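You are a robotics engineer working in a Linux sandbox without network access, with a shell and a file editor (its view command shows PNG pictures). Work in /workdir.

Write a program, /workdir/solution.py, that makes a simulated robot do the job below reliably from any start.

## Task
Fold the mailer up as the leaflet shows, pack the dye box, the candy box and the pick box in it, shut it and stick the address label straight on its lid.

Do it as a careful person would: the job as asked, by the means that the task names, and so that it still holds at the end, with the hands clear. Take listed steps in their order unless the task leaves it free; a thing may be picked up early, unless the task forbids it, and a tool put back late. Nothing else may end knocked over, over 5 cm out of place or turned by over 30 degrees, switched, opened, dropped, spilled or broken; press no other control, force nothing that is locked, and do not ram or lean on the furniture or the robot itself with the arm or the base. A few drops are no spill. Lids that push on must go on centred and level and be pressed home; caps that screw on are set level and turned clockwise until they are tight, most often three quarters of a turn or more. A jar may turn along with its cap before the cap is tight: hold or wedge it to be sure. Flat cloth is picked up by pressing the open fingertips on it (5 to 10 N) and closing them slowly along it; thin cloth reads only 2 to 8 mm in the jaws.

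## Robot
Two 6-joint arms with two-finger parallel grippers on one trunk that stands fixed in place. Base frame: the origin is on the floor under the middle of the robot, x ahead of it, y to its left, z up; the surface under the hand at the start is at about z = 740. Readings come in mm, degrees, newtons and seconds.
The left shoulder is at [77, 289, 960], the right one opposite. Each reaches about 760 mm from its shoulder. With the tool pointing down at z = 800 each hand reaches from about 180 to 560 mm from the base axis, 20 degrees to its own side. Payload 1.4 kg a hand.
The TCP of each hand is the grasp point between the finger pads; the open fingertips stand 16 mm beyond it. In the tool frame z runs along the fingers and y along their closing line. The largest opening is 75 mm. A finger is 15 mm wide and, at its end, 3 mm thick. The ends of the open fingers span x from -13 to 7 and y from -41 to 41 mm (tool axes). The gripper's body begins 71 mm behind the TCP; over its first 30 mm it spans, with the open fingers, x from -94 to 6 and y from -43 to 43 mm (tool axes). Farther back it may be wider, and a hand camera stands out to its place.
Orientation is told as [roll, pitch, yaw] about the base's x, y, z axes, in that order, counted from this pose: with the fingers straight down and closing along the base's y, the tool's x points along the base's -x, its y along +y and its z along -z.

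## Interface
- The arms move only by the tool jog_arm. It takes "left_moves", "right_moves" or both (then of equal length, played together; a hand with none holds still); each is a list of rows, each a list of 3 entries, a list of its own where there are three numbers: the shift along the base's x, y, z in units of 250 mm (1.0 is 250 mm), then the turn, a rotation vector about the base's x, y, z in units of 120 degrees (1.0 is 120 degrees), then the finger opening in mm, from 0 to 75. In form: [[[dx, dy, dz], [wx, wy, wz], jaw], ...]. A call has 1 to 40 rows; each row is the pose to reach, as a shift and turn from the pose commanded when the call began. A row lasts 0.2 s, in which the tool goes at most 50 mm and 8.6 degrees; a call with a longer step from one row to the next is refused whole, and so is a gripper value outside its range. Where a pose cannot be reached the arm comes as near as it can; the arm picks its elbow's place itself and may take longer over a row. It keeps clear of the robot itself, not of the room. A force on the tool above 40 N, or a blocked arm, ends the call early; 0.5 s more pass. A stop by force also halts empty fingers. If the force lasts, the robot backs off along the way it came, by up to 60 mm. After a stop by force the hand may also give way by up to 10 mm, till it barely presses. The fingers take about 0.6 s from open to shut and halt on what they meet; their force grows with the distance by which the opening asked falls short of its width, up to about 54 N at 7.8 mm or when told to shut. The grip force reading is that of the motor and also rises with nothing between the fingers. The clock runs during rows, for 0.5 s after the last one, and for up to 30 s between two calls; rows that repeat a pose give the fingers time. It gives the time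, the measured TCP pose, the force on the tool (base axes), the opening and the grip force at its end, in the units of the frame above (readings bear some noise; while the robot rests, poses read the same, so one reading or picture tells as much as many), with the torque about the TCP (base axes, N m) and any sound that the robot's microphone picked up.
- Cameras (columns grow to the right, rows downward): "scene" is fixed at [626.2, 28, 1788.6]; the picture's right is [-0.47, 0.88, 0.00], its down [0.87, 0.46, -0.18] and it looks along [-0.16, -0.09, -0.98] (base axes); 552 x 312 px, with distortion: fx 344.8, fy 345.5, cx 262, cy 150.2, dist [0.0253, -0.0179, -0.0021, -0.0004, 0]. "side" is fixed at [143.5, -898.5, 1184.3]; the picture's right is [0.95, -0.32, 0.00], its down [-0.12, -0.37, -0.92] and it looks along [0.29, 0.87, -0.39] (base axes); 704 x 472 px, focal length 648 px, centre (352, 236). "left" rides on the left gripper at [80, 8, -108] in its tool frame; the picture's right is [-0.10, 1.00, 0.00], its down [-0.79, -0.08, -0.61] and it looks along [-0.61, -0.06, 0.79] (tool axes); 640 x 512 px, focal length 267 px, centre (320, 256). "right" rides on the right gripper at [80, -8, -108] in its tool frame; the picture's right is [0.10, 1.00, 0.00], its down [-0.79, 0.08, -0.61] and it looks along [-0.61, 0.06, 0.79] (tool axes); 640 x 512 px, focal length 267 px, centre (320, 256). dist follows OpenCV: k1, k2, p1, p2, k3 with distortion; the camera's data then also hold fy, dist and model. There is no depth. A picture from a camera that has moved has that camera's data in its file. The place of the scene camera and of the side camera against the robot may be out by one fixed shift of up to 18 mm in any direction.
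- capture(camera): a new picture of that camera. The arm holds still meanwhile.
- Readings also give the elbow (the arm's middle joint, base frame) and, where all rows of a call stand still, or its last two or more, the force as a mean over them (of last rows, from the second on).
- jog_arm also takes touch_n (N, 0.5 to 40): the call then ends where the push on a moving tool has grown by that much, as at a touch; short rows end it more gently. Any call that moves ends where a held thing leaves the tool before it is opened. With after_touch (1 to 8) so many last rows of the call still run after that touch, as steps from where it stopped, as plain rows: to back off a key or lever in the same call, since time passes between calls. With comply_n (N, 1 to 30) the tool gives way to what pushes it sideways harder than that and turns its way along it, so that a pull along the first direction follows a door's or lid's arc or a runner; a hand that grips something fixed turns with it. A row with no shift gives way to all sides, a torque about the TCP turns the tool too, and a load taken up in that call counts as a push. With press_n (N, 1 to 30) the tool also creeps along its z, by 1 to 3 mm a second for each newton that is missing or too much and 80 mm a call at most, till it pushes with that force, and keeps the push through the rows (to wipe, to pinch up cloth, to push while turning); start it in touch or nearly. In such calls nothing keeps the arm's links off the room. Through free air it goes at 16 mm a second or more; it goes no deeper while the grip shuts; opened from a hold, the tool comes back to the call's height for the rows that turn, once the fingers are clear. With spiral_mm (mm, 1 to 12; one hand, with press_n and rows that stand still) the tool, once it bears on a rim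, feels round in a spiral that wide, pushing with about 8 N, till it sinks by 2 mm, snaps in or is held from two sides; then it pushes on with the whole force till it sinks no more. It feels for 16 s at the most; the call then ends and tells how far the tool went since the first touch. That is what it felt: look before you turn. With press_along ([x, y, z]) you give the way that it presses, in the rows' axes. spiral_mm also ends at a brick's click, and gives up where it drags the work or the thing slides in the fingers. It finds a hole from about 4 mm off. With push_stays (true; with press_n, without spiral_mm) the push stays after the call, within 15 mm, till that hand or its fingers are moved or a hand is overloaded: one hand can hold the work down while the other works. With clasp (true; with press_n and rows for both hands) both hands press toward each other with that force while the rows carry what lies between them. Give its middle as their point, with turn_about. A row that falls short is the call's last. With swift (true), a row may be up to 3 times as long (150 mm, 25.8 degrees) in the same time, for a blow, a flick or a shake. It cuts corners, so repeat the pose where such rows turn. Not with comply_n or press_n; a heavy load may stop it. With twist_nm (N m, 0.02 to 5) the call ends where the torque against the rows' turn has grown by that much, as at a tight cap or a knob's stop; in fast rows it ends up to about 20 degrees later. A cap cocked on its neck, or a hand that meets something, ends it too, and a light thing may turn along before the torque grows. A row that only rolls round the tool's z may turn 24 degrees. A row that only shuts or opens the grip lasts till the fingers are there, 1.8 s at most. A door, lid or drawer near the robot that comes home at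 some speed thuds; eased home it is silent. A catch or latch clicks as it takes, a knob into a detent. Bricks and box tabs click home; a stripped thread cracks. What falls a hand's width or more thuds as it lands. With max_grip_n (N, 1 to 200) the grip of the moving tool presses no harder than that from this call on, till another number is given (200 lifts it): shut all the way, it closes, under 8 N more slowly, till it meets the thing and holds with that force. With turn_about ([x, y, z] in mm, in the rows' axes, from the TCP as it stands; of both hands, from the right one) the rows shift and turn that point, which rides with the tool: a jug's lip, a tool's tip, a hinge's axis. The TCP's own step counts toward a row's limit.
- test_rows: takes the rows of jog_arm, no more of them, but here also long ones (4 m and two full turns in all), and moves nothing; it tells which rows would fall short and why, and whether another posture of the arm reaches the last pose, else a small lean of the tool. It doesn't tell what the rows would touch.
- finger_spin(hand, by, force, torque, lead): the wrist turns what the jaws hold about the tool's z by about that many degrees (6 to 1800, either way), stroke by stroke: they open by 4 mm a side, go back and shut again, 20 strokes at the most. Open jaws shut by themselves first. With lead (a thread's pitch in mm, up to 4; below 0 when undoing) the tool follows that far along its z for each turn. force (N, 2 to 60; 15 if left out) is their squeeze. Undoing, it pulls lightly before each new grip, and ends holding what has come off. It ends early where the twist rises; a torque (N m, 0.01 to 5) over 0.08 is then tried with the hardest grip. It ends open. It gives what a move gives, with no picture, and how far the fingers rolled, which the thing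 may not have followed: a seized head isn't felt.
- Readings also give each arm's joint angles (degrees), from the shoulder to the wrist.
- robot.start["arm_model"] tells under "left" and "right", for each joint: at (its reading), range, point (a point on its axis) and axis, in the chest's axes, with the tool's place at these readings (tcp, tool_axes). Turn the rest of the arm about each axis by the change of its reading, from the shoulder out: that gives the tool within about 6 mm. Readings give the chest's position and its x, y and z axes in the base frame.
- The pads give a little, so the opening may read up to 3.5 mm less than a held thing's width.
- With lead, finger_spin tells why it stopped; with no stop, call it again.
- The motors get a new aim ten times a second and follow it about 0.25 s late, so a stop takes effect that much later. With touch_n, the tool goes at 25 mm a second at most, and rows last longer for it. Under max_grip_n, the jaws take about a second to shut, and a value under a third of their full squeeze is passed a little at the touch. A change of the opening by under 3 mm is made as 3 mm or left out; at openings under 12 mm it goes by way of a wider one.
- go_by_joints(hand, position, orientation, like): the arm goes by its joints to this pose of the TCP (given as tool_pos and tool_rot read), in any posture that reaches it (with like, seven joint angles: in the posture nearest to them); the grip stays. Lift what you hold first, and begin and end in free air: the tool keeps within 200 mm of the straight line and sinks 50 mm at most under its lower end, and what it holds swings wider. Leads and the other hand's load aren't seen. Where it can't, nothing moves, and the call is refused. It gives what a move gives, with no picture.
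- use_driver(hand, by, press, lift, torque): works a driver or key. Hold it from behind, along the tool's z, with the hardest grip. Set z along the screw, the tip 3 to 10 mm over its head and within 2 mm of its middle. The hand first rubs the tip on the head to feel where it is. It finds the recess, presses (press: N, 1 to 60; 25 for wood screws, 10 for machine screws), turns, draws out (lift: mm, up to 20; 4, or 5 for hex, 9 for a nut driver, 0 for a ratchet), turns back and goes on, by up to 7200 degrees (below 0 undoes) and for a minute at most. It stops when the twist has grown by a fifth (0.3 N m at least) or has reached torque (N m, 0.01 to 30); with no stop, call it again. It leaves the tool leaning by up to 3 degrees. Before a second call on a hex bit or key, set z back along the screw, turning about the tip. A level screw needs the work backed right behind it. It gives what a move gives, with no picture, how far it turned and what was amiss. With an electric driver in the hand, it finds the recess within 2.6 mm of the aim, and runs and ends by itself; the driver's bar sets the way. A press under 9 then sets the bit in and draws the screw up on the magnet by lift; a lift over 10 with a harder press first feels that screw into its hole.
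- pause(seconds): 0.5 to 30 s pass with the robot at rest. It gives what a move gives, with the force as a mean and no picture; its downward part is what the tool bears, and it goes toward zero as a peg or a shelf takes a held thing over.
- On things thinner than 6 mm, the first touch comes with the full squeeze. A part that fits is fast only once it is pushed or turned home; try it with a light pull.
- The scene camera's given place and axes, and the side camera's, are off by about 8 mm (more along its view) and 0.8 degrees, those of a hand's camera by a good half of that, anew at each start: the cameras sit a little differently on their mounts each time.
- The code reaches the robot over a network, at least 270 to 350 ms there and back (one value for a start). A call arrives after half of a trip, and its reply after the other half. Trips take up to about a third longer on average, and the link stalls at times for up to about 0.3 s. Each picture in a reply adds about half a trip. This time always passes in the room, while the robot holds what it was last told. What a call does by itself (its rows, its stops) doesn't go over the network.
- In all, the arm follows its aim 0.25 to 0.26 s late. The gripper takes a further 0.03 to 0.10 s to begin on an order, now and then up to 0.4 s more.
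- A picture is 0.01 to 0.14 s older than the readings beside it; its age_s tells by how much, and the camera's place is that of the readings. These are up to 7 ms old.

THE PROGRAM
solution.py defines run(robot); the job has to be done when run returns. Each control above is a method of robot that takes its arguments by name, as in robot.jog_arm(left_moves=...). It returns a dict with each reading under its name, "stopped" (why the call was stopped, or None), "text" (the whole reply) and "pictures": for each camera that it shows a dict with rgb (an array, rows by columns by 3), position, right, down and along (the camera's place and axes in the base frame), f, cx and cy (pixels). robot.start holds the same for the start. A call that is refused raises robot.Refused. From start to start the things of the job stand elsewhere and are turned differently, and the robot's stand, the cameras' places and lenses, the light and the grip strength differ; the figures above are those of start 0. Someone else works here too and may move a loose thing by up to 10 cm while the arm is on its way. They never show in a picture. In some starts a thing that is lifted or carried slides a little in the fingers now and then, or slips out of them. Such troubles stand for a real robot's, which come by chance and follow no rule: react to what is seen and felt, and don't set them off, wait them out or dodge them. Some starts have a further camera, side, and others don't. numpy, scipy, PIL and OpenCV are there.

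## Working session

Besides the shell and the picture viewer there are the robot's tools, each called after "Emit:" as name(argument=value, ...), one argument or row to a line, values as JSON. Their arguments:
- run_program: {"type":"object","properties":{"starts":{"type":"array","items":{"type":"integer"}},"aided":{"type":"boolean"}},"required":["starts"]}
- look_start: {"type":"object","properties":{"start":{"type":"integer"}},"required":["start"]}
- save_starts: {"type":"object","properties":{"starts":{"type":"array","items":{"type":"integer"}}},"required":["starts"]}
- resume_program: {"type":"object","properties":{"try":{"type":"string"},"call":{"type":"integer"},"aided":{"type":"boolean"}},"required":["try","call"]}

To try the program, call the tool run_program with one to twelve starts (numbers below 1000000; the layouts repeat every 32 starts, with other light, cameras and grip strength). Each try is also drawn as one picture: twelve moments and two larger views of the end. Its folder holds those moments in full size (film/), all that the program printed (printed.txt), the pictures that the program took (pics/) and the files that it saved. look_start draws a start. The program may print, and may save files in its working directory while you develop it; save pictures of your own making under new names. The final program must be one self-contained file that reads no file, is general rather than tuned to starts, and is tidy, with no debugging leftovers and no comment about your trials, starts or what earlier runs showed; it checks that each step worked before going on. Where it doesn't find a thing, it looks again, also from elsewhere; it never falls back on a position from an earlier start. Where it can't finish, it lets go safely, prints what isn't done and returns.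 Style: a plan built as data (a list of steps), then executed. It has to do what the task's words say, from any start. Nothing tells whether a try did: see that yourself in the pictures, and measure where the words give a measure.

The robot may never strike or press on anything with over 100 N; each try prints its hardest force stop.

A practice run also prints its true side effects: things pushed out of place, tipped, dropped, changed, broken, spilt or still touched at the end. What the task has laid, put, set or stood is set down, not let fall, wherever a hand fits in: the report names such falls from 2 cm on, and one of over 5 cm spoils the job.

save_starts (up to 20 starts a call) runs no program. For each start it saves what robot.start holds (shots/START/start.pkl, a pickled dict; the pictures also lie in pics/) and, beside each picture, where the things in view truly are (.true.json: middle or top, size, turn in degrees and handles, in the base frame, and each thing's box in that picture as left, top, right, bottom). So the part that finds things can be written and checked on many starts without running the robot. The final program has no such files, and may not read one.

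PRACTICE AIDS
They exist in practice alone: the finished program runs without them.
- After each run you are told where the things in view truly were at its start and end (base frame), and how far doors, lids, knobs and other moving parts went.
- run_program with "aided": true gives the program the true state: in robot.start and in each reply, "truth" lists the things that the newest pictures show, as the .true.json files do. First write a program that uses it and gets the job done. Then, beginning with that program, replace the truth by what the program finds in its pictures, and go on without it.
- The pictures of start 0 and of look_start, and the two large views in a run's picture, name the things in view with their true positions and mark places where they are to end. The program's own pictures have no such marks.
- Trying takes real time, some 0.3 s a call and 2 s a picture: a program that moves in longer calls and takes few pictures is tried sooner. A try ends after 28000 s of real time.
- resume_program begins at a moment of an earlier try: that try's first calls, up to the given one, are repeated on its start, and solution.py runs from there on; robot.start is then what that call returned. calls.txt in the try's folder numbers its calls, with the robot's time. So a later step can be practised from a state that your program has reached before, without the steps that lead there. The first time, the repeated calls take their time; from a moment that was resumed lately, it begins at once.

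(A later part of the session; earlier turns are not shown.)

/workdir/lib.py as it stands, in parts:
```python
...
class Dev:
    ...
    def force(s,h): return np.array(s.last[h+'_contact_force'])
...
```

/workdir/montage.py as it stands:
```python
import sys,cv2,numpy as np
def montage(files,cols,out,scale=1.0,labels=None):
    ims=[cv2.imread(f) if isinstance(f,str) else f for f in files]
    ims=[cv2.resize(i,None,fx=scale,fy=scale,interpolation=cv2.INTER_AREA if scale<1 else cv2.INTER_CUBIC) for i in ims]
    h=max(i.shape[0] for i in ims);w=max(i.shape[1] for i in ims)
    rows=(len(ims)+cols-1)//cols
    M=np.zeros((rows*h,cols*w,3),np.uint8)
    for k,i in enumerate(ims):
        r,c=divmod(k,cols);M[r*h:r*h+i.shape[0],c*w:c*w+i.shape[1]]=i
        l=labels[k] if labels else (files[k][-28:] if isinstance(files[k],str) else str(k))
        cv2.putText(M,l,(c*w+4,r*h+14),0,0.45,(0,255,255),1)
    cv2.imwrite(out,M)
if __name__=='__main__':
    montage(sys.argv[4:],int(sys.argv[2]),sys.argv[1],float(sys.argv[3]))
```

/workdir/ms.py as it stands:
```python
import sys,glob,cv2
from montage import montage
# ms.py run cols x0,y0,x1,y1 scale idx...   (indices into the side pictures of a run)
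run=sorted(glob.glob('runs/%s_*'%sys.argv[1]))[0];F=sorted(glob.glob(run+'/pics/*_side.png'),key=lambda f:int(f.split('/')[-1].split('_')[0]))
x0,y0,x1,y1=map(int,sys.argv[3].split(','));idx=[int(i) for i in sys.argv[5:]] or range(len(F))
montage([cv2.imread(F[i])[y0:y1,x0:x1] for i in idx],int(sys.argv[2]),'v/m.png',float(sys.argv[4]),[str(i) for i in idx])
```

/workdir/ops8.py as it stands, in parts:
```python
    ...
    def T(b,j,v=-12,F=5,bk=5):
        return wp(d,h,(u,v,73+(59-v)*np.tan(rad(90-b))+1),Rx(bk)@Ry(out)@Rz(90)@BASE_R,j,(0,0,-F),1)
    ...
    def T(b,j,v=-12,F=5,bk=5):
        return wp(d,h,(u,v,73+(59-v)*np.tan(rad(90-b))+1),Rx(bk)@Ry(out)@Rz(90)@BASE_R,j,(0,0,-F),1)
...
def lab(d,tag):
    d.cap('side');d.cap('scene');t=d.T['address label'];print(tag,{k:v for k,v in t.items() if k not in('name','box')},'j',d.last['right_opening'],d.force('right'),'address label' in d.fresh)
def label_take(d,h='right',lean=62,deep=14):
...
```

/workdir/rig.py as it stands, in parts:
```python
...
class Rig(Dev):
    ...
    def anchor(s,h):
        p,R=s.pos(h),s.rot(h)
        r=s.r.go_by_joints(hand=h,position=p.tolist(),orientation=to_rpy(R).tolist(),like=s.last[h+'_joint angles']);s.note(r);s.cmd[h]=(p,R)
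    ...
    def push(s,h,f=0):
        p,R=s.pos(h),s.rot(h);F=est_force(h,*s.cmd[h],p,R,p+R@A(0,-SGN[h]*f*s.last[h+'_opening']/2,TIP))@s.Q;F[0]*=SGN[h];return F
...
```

Emit:
resume_program(
  try="093_start28",
  call=540,
  aided=true,
)

```text
start 28: the program ran to its end; ended at 1002 s after 15 calls; force stops 0; side effects: pk label feed tipped; pk label is still touched; picture: runs/096_start28/film.png
truly, at the start (base frame, mm): mailer middle [398.0, -48.0, 741.0], turned -91.0 degrees; dye box middle [297.0, 176.0, 748.0], turned -103.0 degrees; mailer inside top [402.0, -48.0, 743.0], turned -91.0 degrees; candy box middle [419.0, 259.0, 748.0], turned -114.0 degrees; pick box middle [312.0, -389.0, 748.0], turned 175.0 degrees; address label middle [557.0, -285.0, 815.0], turned -121.0 degrees; mailer left front ear middle [308.0, 79.0, 741.0], turned to -0.0 degrees (shut 90.0, open 0.0); mailer right front ear middle [303.0, -173.0, 741.0], turned to -0.0 degrees (shut 90.0, open 0.0); mailer right outer wall middle [396.0, -187.0, 741.0], turned to -0.0 degrees (shut 90.0, open 0.0); mailer right wall top middle [395.0, -225.0, 741.0], turned to 0.0 degrees (shut 90.0, open 0.0); mailer left wall top middle [401.0, 128.0, 741.0], turned to 0.0 degrees (shut 90.0, open 0.0); mailer left outer wall middle [400.0, 90.0, 741.0], turned to -0.0 degrees (shut 90.0, open 0.0); mailer right inner wall middle [395.0, -263.0, 741.0], turned to 0.0 degrees (shut 90.0, open 0.0); mailer left inner wall middle [402.0, 166.0, 741.0], turned to 0.0 degrees (shut 90.0, open 0.0); mailer right back ear middle [489.0, -176.0, 741.0], turned to 0.0 degrees (shut 90.0, open 0.0); mailer front wall middle [304.0, -47.0, 741.0], turned to 0.0 degrees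 (shut 90.0, open 0.0)
truly, at the end (base frame, mm): dye box middle [262.0, 268.0, 748.0], turned -113.0 degrees; candy box middle [512.0, 267.0, 748.0], turned -1.0 degrees; pick box middle [312.0, -389.0, 748.0], turned 175.0 degrees; address label middle [480.0, -235.0, 858.0], turned -117.0 degrees; label feeder middle [485.0, -238.0, 806.0], turned -117.0 degrees; mailer right wall top middle [375.0, -115.0, 812.0], turned to 83.0 degrees (shut 90.0, open 0.0); fresh egg middle [318.0, 356.0, 772.0], turned -90.0 degrees; mailer right outer wall middle [375.0, -118.0, 777.0], turned to 89.6 degrees (shut 90.0, open 0.0); mailer right lid wing middle [377.0, -107.0, 783.0], turned to 89.2 degrees (shut 90.0, open 0.0); fresh egg middle [390.0, 357.0, 772.0], turned -90.0 degrees; mailer right inner wall middle [376.0, -111.0, 778.0], turned to 96.4 degrees (shut 90.0, open 0.0); fresh egg middle [318.0, 418.0, 772.0], turned -90.0 degrees; fresh egg middle [390.0, 419.0, 772.0], turned -90.0 degrees; pulp tray middle [354.0, 419.0, 749.0], turned -90.0 degrees; fresh egg middle [318.0, 480.0, 772.0], turned -90.0 degrees; fresh egg middle [390.0, 481.0, 772.0], turned -90.0 degrees
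truly, parts that move: mailer left front ear turns from 90 (shut) to 0 (open) degrees: -0 at the start, -0 to -0 on the way, -0 at the end; mailer right front ear turns from 90 (shut) to 0 (open) degrees: -0 at the start, -0 to 89.5 on the way, 89.5 at the end; mailer right outer wall turns from 90 (shut) to 0 (open) degrees: -0 at the start, -0 to 89.6 on the way, 89.6 at the end; mailer right wall top turns from 90 (shut) to 0 (open) degrees: 0 at the start, 0 to 83 on the way, 83 at the end; mailer left wall top turns from 90 (shut) to 0 (open) degrees: 0 at the start, 0 to 84.8 on the way, 84.8 at the end; mailer left outer wall turns from 90 (shut) to 0 (open) degrees: -0 at the start, -0 to -0 on the way, -0 at the end; mailer right inner wall turns from 90 (shut) to 0 (open) degrees: 0 at the start, 0 to 96.4 on the way, 96.4 at the end; mailer left inner wall turns from 90 (shut) to 0 (open) degrees: 0 at the start, 0 to 0 on the way, 0 at the end
around {'centre': [557.0, -285.0, 815.0], 'size': [95.0, 95.0, 0.0], 'yaw': -121.0, 'tilt': 0, 'foot_top_z': [814.0, 816.0]} j 30.2 [-1.8  0.   1.8] True
pinched {'centre': [557.0, -285.0, 822.0], 'size': [95.0, 95.0, 0.0], 'yaw': -121.0, 'tilt': 0, 'foot_top_z': [814.0, 830.0]} j 0.0 [-9.8  4.1  8.4] True
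pulling {'centre': [522.0, -263.0, 823.0], 'size': [95.0, 95.0, 0.0], 'yaw': -119.0, 'tilt': 0, 'foot_top_z': [814.0, 833.0]} j 0.0 [ 11.6  -2.5 -13.5] True
free {'centre': [480.0, -235.0, 858.0], 'size': [95.0, 95.0, 0.0], 'yaw': -117.0, 'tilt': 37, 'foot_top_z': [828.0, 887.0]} j 0.0 [  2.6  -1.6 -21.7] True
```

```bash
cd /workdir; R=$(ls -d runs/* | tail -1); python ms.py ${R:5:3} 2 300,100,660,360 1.5 -4 -3 -2 -1
```

```text
(no output)
```

View /workdir/v/m.png

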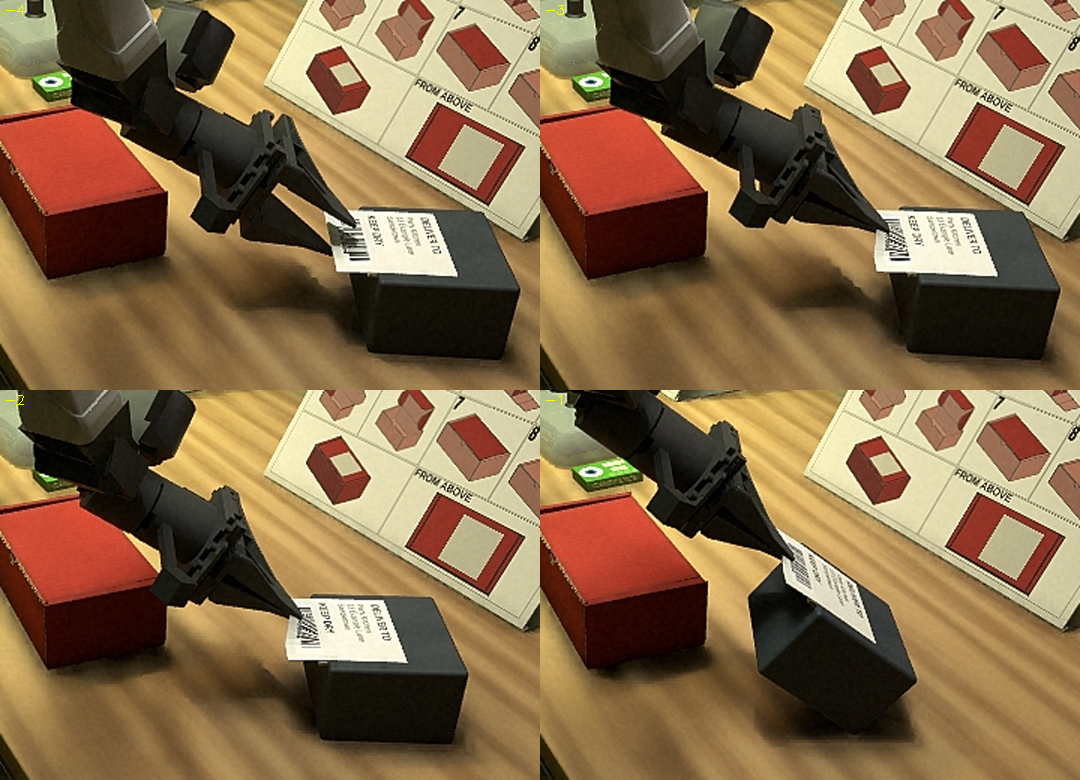

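```bash
cd /workdir; cat >> ops8.py <<'EOF'
def label_take(d,h='right',lean=60,deep=12,th=80):
    t=d.T['address label'];d.c,d.Q=A(*t['centre']),Rz(t['yaw'])
    W=lambda v,z,j,l=lean:wp(d,h,(0,v,75+z),Rx(l)@Rz(90)@BASE_R,j)
    go=lambda W,**k:d.go(**{h:W},**k);v=-47.5+deep;L=-17.5-v
    go([W(v-50,70,30),W(v-40,5,30)],hold=1);go(W(v-3,2,30),v=50,hold=2)
    go(W(v,3,0),v=30,hold=4,max_grip_n=200);lab(d,'pinched')
    P=lambda s,a,l:W(-17.5+s-(L+s)*cs(a)[0],(L+s)*cs(a)[1],0,l)
    go([P(0,40,52),P(3,65,45),P(10,th,45)],v=20,hold=1);lab(d,'peel')
    go([P(35,th,45)],v=20,hold=1);lab(d,'peel')
    go([P(60,th,45)],v=20,hold=1);lab(d,'peel')
    go([P(85,th,45)],v=20,hold=1);lab(d,'peel')
    go([W(20,130,0,60)],v=50,hold=5);lab(d,'free')
EOF
```

```text
(no output)
```

Emit:
resume_program(
  try="093_start28",
  call=540,
  aided=true,
)

```text
start 28: the program ran to its end; ended at 1012 s after 22 calls; force stops 0; side effects: pk label feed tipped; pk label is still touched; picture: runs/097_start28/film.png
truly, at the start (base frame, mm): mailer middle [398.0, -48.0, 741.0], turned -91.0 degrees; dye box middle [297.0, 176.0, 748.0], turned -103.0 degrees; mailer inside top [402.0, -48.0, 743.0], turned -91.0 degrees; candy box middle [419.0, 259.0, 748.0], turned -114.0 degrees; pick box middle [312.0, -389.0, 748.0], turned 175.0 degrees; address label middle [557.0, -285.0, 815.0], turned -121.0 degrees; mailer left front ear middle [308.0, 79.0, 741.0], turned to -0.0 degrees (shut 90.0, open 0.0); mailer right front ear middle [303.0, -173.0, 741.0], turned to -0.0 degrees (shut 90.0, open 0.0); mailer right outer wall middle [396.0, -187.0, 741.0], turned to -0.0 degrees (shut 90.0, open 0.0); mailer right wall top middle [395.0, -225.0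, 741.0], turned to 0.0 degrees (shut 90.0, open 0.0); mailer left wall top middle [401.0, 128.0, 741.0], turned to 0.0 degrees (shut 90.0, open 0.0); mailer left outer wall middle [400.0, 90.0, 741.0], turned to -0.0 degrees (shut 90.0, open 0.0); mailer right inner wall middle [395.0, -263.0, 741.0], turned to 0.0 degrees (shut 90.0, open 0.0); mailer left inner wall middle [402.0, 166.0, 741.0], turned to 0.0 degrees (shut 90.0, open 0.0); mailer right back ear middle [489.0, -176.0, 741.0], turned to 0.0 degrees (shut 90.0, open 0.0); mailer front wall middle [304.0, -47.0, 741.0], turned to 0.0 degrees (shut 90.0, open 0.0)
truly, at the end (base frame, mm): dye box middle [262.0, 268.0, 748.0], turned -113.0 degrees; candy box middle [512.0, 267.0, 748.0], turned -1.0 degrees; pick box middle [312.0, -389.0, 748.0], turned 175.0 degrees; address label middle [576.0, -292.0, 860.0], turned -118.0 degrees; label feeder middle [580.0, -294.0, 806.0], turned -118.0 degrees; fresh egg middle [318.0, 356.0, 772.0], turned -90.0 degrees; fresh egg middle [390.0, 357.0, 772.0], turned -90.0 degrees; fresh egg middle [318.0, 418.0, 772.0], turned -90.0 degrees; fresh egg middle [390.0, 419.0, 772.0], turned -90.0 degrees; pulp tray middle [354.0, 419.0, 749.0], turned -90.0 degrees; fresh egg middle [318.0, 480.0, 772.0], turned -90.0 degrees; fresh egg middle [390.0, 481.0, 772.0], turned -90.0 degrees; mailer right wall top middle [375.0, -115.0, 812.0], turned to 83.0 degrees (shut 90.0, open 0.0); mailer right outer wall middle [375.0, -118.0, 777.0], turned to 89.6 degrees (shut 90.0, open 0.0); mailer right lid wing middle [377.0, -107.0, 783.0], turned to 89.2 degrees (shut 90.0, open 0.0); rack handle middle [307.0, 555.0, 762.0], turned -90.0 degrees
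truly, parts that move: mailer left front ear turns from 90 (shut) to 0 (open) degrees: -0 at the start, -0 to -0 on the way, -0 at the end; mailer right front ear turns from 90 (shut) to 0 (open) degrees: -0 at the start, -0 to 89.5 on the way, 89.5 at the end; mailer right outer wall turns from 90 (shut) to 0 (open) degrees: -0 at the start, -0 to 89.6 on the way, 89.6 at the end; mailer right wall top turns from 90 (shut) to 0 (open) degrees: 0 at the start, 0 to 83 on the way, 83 at the end; mailer left wall top turns from 90 (shut) to 0 (open) degrees: 0 at the start, 0 to 84.8 on the way, 84.8 at the end; mailer left outer wall turns from 90 (shut) to 0 (open) degrees: -0 at the start, -0 to -0 on the way, -0 at the end; mailer right inner wall turns from 90 (shut) to 0 (open) degrees: 0 at the start, 0 to 96.4 on the way, 96.4 at the end; mailer left inner wall turns from 90 (shut) to 0 (open) degrees: 0 at the start, 0 to 0 on the way, 0 at the end
pinched {'centre': [557.0, -285.0, 822.0], 'size': [95.0, 95.0, 0.0], 'yaw': -121.0, 'tilt': 0, 'foot_top_z': [814.0, 831.0]} j 0.0 [-9.5  3.2  6.8] True
peel {'centre': [557.0, -285.0, 827.0], 'size': [95.0, 95.0, 0.0], 'yaw': -121.0, 'tilt': 0, 'foot_top_z': [814.0, 840.0]} j 0.0 [-12.5   7.1   5.8] True
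peel {'centre': [561.0, -287.0, 833.0], 'size': [95.0, 95.0, 0.0], 'yaw': -121.0, 'tilt': 3, 'foot_top_z': [818.0, 848.0]} j 0.0 [-13.1   3.4  -3.6] True
peel {'centre': [586.0, -302.0, 852.0], 'size': [95.0, 95.0, 0.0], 'yaw': -121.0, 'tilt': 21, 'foot_top_z': [827.0, 876.0]} j 0.0 [-8.8 -0.9 -7.4] True
peel {'centre': [601.0, -312.0, 859.0], 'size': [95.0, 95.0, 0.0], 'yaw': -120.0, 'tilt': 33, 'foot_top_z': [829.0, 890.0]} j 0.0 [ -7.1  -3.4 -16.4] True
free {'centre': [576.0, -292.0, 860.0], 'size': [95.0, 95.0, 0.0], 'yaw': -118.0, 'tilt': 39, 'foot_top_z': [828.0, 891.0]} j 0.3 [ 10.1   0.6 -18.6] True
```

```bash
cd /workdir; R=$(ls -d runs/* | tail -1); python ms.py ${R:5:3} 3 400,60,660,330 1.3 -6 -5 -4 -3 -2 -1
```

```text
(no output)
```

View /workdir/v/m.png

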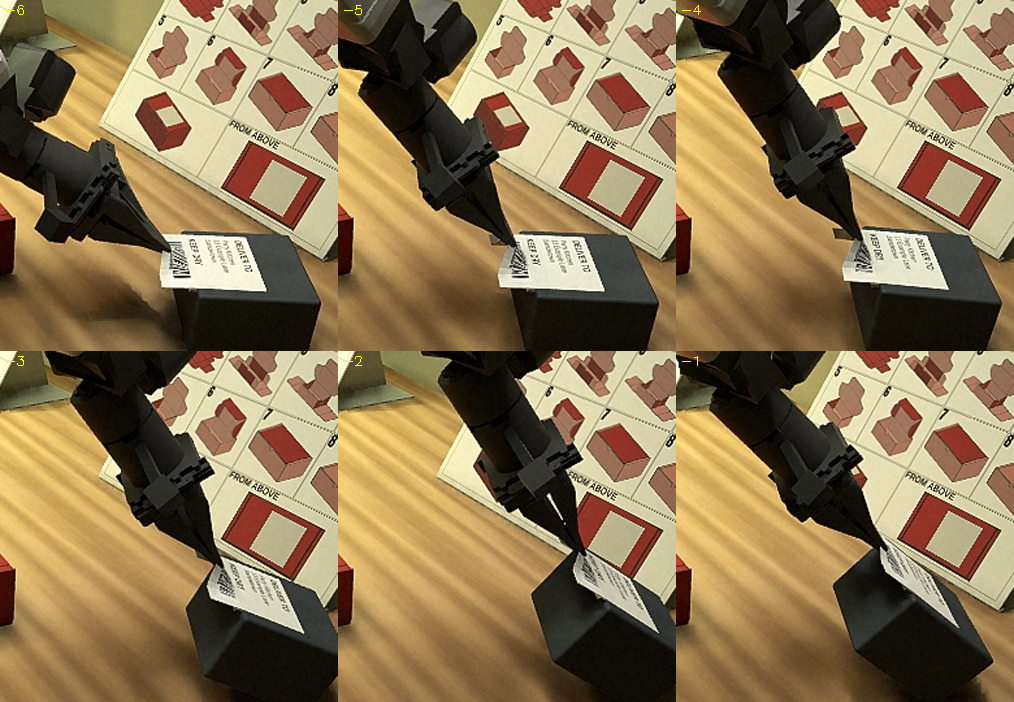

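```bash
cd /workdir; python - <<EOF
import cv2,glob,json
from montage import montage
F=sorted(glob.glob('runs/094*/pics/*_right.png'));S=sorted(glob.glob('runs/097*/pics/*_side.png'))
z=lambda f,x0,y0,w,h,s:cv2.resize(cv2.imread(f)[y0:y0+h,x0:x0+w],None,fx=s,fy=s,interpolation=cv2.INTER_CUBIC)
g=lambda i:(255*(i/255.)**.55).astype('uint8')
montage([g(z(F[-1],200,140,200,80,3)),g(z(F[-3],220,160,200,80,3)),g(z(S[-5],490,220,100,70,6)),g(z(S[-4],490,220,100,70,6))],2,'v/m.png',1)
EOF
grep -l "feeder" shots/*/pics/*.true.json | head -3; python - <<'EOF'
import json,glob
for f in glob.glob('/workdir/shots/*/pics/*.true.json'):
    d=json.load(open(f))
    for t in (d if isinstance(d,list) else d.get('things',d)):
        if 'feeder' in t['name']: print(t);raise SystemExit
EOF
```

```text
shots/14/pics/000_left.true.json
shots/14/pics/000_right.true.json
shots/14/pics/000_scene.true.json
{'name': 'label feeder', 'centre': [572.0, -397.0, 777.0], 'size': [120.0, 118.0, 75.0], 'yaw': -88.0, 'tilt': 0, 'foot_top_z': [740.0, 815.0], 'box': [459, 288, 600, 403]}
```

View /workdir/v/m.png

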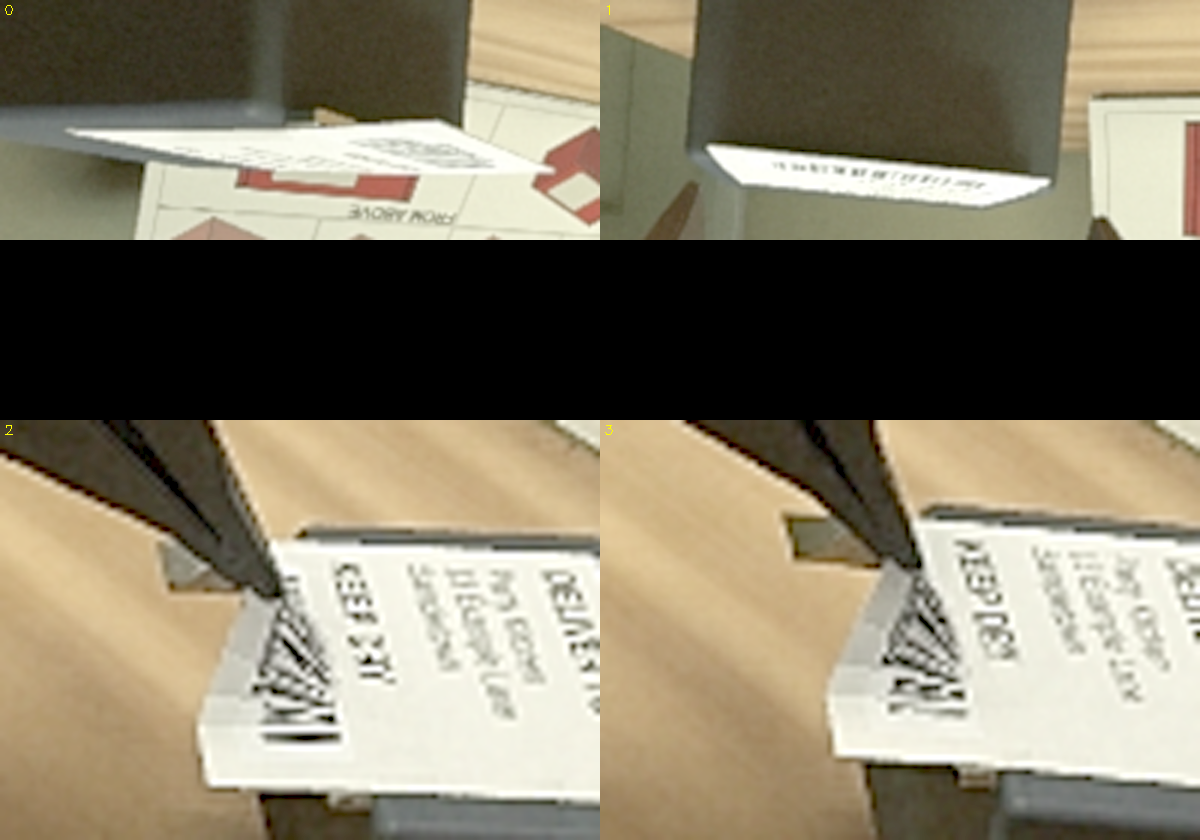

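```bash
cd /workdir; python - <<EOF
import cv2,glob,json
from montage import montage
S=sorted(glob.glob('runs/097*/pics/*_side.png'));T=sorted(glob.glob('runs/096*/pics/*_side.png'))
z=lambda f,x0,y0,w,h,s:cv2.resize(cv2.imread(f)[y0:y0+h,x0:x0+w],None,fx=s,fy=s,interpolation=cv2.INTER_CUBIC)
g=lambda i:(255*(i/255.)**.5).astype('uint8')
montage([g(z(T[-4],480,220,100,80,4)),g(z(T[-3],480,220,100,80,4)),g(z(T[-1],430,180,100,80,4)),g(z(S[-3],520,195,100,80,4)),g(z(S[-2],540,185,100,80,4)),g(z(S[-1],520,185,100,80,4))],3,'v/m.png',1)
EOF
```

```text
(no output)
```

View /workdir/v/m.png

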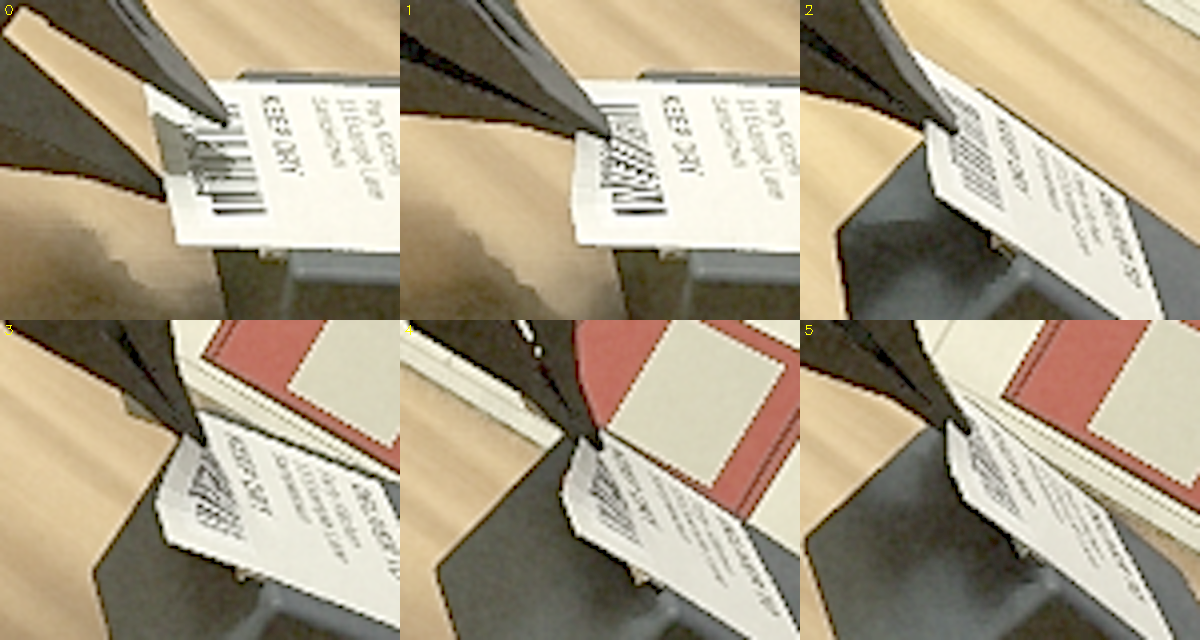

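```bash
cd /workdir; cat > solution.py <<'EOF'
import sys; sys.path.insert(0,'/workdir')
from ops8 import *
def run(robot):
    d=Rig(robot);d.cap('scene');h='right';d.anchor(h)
    t=d.T['address label'];d.c,d.Q=A(*t['centre']),Rz(t['yaw']);lean=80
    W=lambda v,z,j,l=lean:wp(d,h,(0,v,75+z),Rx(l)@Rz(90)@BASE_R,j)
    go=lambda W,**k:d.go(**{h:W},**k);v=-47.5+18
    def rep(tag):
        d.cap('side');t=d.T['address label'];print(tag,d.tip(h)-A(0,0,75),'P',d.push(h),'F',d.force(h)@d.Q,t['centre'],t['tilt'],t['foot_top_z'],d.last['right_opening'])
    go([W(v-50,70,24),W(v-40,2,24)],hold=1);rep('before');go(W(v,0,24),v=50,hold=3);rep('around')
    go(W(v,0,0),v=30,hold=6,max_grip_n=200);rep('pinched')
    for v,z,l in((v,4,75),(v+2,8,65),(v+6,13,50),(v+12,16,30),(v+20,18,10),(v+30,20,0),(v+45,22,0),(v+60,26,0),(v+75,30,0)):
        go(W(v,z,0,l),v=10,w=15,hold=15);rep('%d %d %d'%(v,z,l))
EOF
```

```text
(no output)
```

Emit:
resume_program(
  try="093_start28",
  call=540,
  aided=true,
)

```text
start 28: the program ran to its end; ended at 1046 s after 26 calls; force stops 0; side effects: pk label is still touched; picture: runs/098_start28/film.png
truly, at the start (base frame, mm): mailer middle [398.0, -48.0, 741.0], turned -91.0 degrees; dye box middle [297.0, 176.0, 748.0], turned -103.0 degrees; mailer inside top [402.0, -48.0, 743.0], turned -91.0 degrees; candy box middle [419.0, 259.0, 748.0], turned -114.0 degrees; pick box middle [312.0, -389.0, 748.0], turned 175.0 degrees; address label middle [557.0, -285.0, 815.0], turned -121.0 degrees; mailer left front ear middle [308.0, 79.0, 741.0], turned to -0.0 degrees (shut 90.0, open 0.0); mailer right front ear middle [303.0, -173.0, 741.0], turned to -0.0 degrees (shut 90.0, open 0.0); mailer right outer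 wall middle [396.0, -187.0, 741.0], turned to -0.0 degrees (shut 90.0, open 0.0); mailer right wall top middle [395.0, -225.0, 741.0], turned to 0.0 degrees (shut 90.0, open 0.0); mailer left wall top middle [401.0, 128.0, 741.0], turned to 0.0 degrees (shut 90.0, open 0.0); mailer left outer wall middle [400.0, 90.0, 741.0], turned to -0.0 degrees (shut 90.0, open 0.0); mailer right inner wall middle [395.0, -263.0, 741.0], turned to 0.0 degrees (shut 90.0, open 0.0); mailer left inner wall middle [402.0, 166.0, 741.0], turned to 0.0 degrees (shut 90.0, open 0.0); mailer right back ear middle [489.0, -176.0, 741.0], turned to 0.0 degrees (shut 90.0, open 0.0); mailer front wall middle [304.0, -47.0, 741.0], turned to 0.0 degrees (shut 90.0, open 0.0)
truly, at the end (base frame, mm): dye box middle [262.0, 268.0, 748.0], turned -113.0 degrees; candy box middle [512.0, 267.0, 748.0], turned -1.0 degrees; pick box middle [312.0, -389.0, 748.0], turned 175.0 degrees; address label middle [570.0, -286.0, 831.0], turned -123.0 degrees; label feeder middle [599.0, -305.0, 777.0], turned -123.0 degrees; fresh egg middle [318.0, 356.0, 772.0], turned -90.0 degrees; fresh egg middle [390.0, 357.0, 772.0], turned -90.0 degrees; fresh egg middle [318.0, 418.0, 772.0], turned -90.0 degrees; fresh egg middle [390.0, 419.0, 772.0], turned -90.0 degrees; pulp tray middle [354.0, 419.0, 749.0], turned -90.0 degrees; fresh egg middle [318.0, 480.0, 772.0], turned -90.0 degrees; fresh egg middle [390.0, 481.0, 772.0], turned -90.0 degrees; mailer right wall top middle [375.0, -115.0, 812.0], turned to 83.0 degrees (shut 90.0, open 0.0); mailer right outer wall middle [375.0, -118.0, 777.0], turned to 89.6 degrees (shut 90.0, open 0.0); mailer right lid wing middle [377.0, -107.0, 783.0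], turned to 89.2 degrees (shut 90.0, open 0.0); rack handle middle [307.0, 555.0, 762.0], turned -90.0 degrees
truly, parts that move: mailer left front ear turns from 90 (shut) to 0 (open) degrees: -0 at the start, -0 to -0 on the way, -0 at the end; mailer right front ear turns from 90 (shut) to 0 (open) degrees: -0 at the start, -0 to 89.5 on the way, 89.5 at the end; mailer right outer wall turns from 90 (shut) to 0 (open) degrees: -0 at the start, -0 to 89.6 on the way, 89.6 at the end; mailer right wall top turns from 90 (shut) to 0 (open) degrees: 0 at the start, 0 to 83 on the way, 83 at the end; mailer left wall top turns from 90 (shut) to 0 (open) degrees: 0 at the start, 0 to 84.8 on the way, 84.8 at the end; mailer left outer wall turns from 90 (shut) to 0 (open) degrees: -0 at the start, -0 to -0 on the way, -0 at the end; mailer right inner wall turns from 90 (shut) to 0 (open) degrees: 0 at the start, 0 to 96.4 on the way, 96.4 at the end; mailer left inner wall turns from 90 (shut) to 0 (open) degrees: 0 at the start, 0 to 0 on the way, 0 at the end
before [  0.3 -70.6   0.3] P [-0.8  3.2  2.8] F [ 0.1 -1.1  3.8] [557.0, -285.0, 815.0] 0 [814.0, 816.0] 24.1
around [  0.6 -30.4   2.8] P [ 0.2  3.6 -1.6] F [ 1.3 -1.6  2.7] [557.0, -285.0, 815.0] 0 [814.0, 816.0] 24.1
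pinched [  0.6 -31.3  -0.5] P [-0.   4.7  0.4] F [ 0.3 -3.4  3.3] [557.0, -285.0, 818.0] 0 [814.0, 821.0] 0.3
-29 4 75 [ -0.2 -30.7   2.4] P [ 0.9  1.7 -1.4] F [-0.8  1.6 -3.8] [557.0, -285.0, 819.0] 0 [814.0, 824.0] 0.3
-27 8 65 [ -0.3 -28.4   5.3] P [ 0.6 -1.  -0.2] F [ 2.1 -1.6 -2.5] [557.0, -285.0, 822.0] 0 [814.0, 829.0] 0.3
-23 13 50 [ -0.9 -25.    9.1] P [ 0.6 -3.   2.2] F [-1.5  1.1 -3.5] [557.0, -287.0, 825.0] 0 [814.0, 837.0] 0.3
-17 16 30 [ -0.9 -21.2  12.3] P [ 0.7 -0.1  2.1] F [ 2.9 -1.7 -1.8] [557.0, -289.0, 829.0] 0 [814.0, 844.0] 0.3
-9 18 10 [  0.3 -16.2  15.7] P [-0.6  2.2  0.4] F [ 2.9 -4.3 -2.8] [557.0, -292.0, 831.0] 0 [814.0, 847.0] 0.3
0 20 0 [  1.1 -12.8  18.7] P [-0.7  4.7 -0.1] F [ 2.9 -6.9 -0.7] [557.0, -293.0, 831.0] 0 [814.0, 847.0] 0.3
15 22 0 [  2.7 -11.   19.8] P [-4. 13. -3.] F [-4.9  0.1  1.4] [557.0, -285.0, 831.0] 0 [814.0, 847.0] 0.0
30 26 0 [-5.2 -1.3 21.3] P [-1.6 15.1 -2.1] F [  1.  -12.9  -1.8] [566.0, -283.0, 831.0] 0 [814.0, 847.0] 0.0
45 30 0 [-1.7  3.7 22.6] P [-3.3 19.4 -2.1] F [-5.5 -2.7 -0.1] [570.0, -286.0, 831.0] 0 [814.0, 847.0] 0.0
```

```bash
cd /workdir; R=$(ls -d runs/* | tail -1); python ms.py ${R:5:3} 4 480,205,600,300 2.5 -11 -10 -8 -7 -6 -5 -3 -1
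```

```text
(no output)
```

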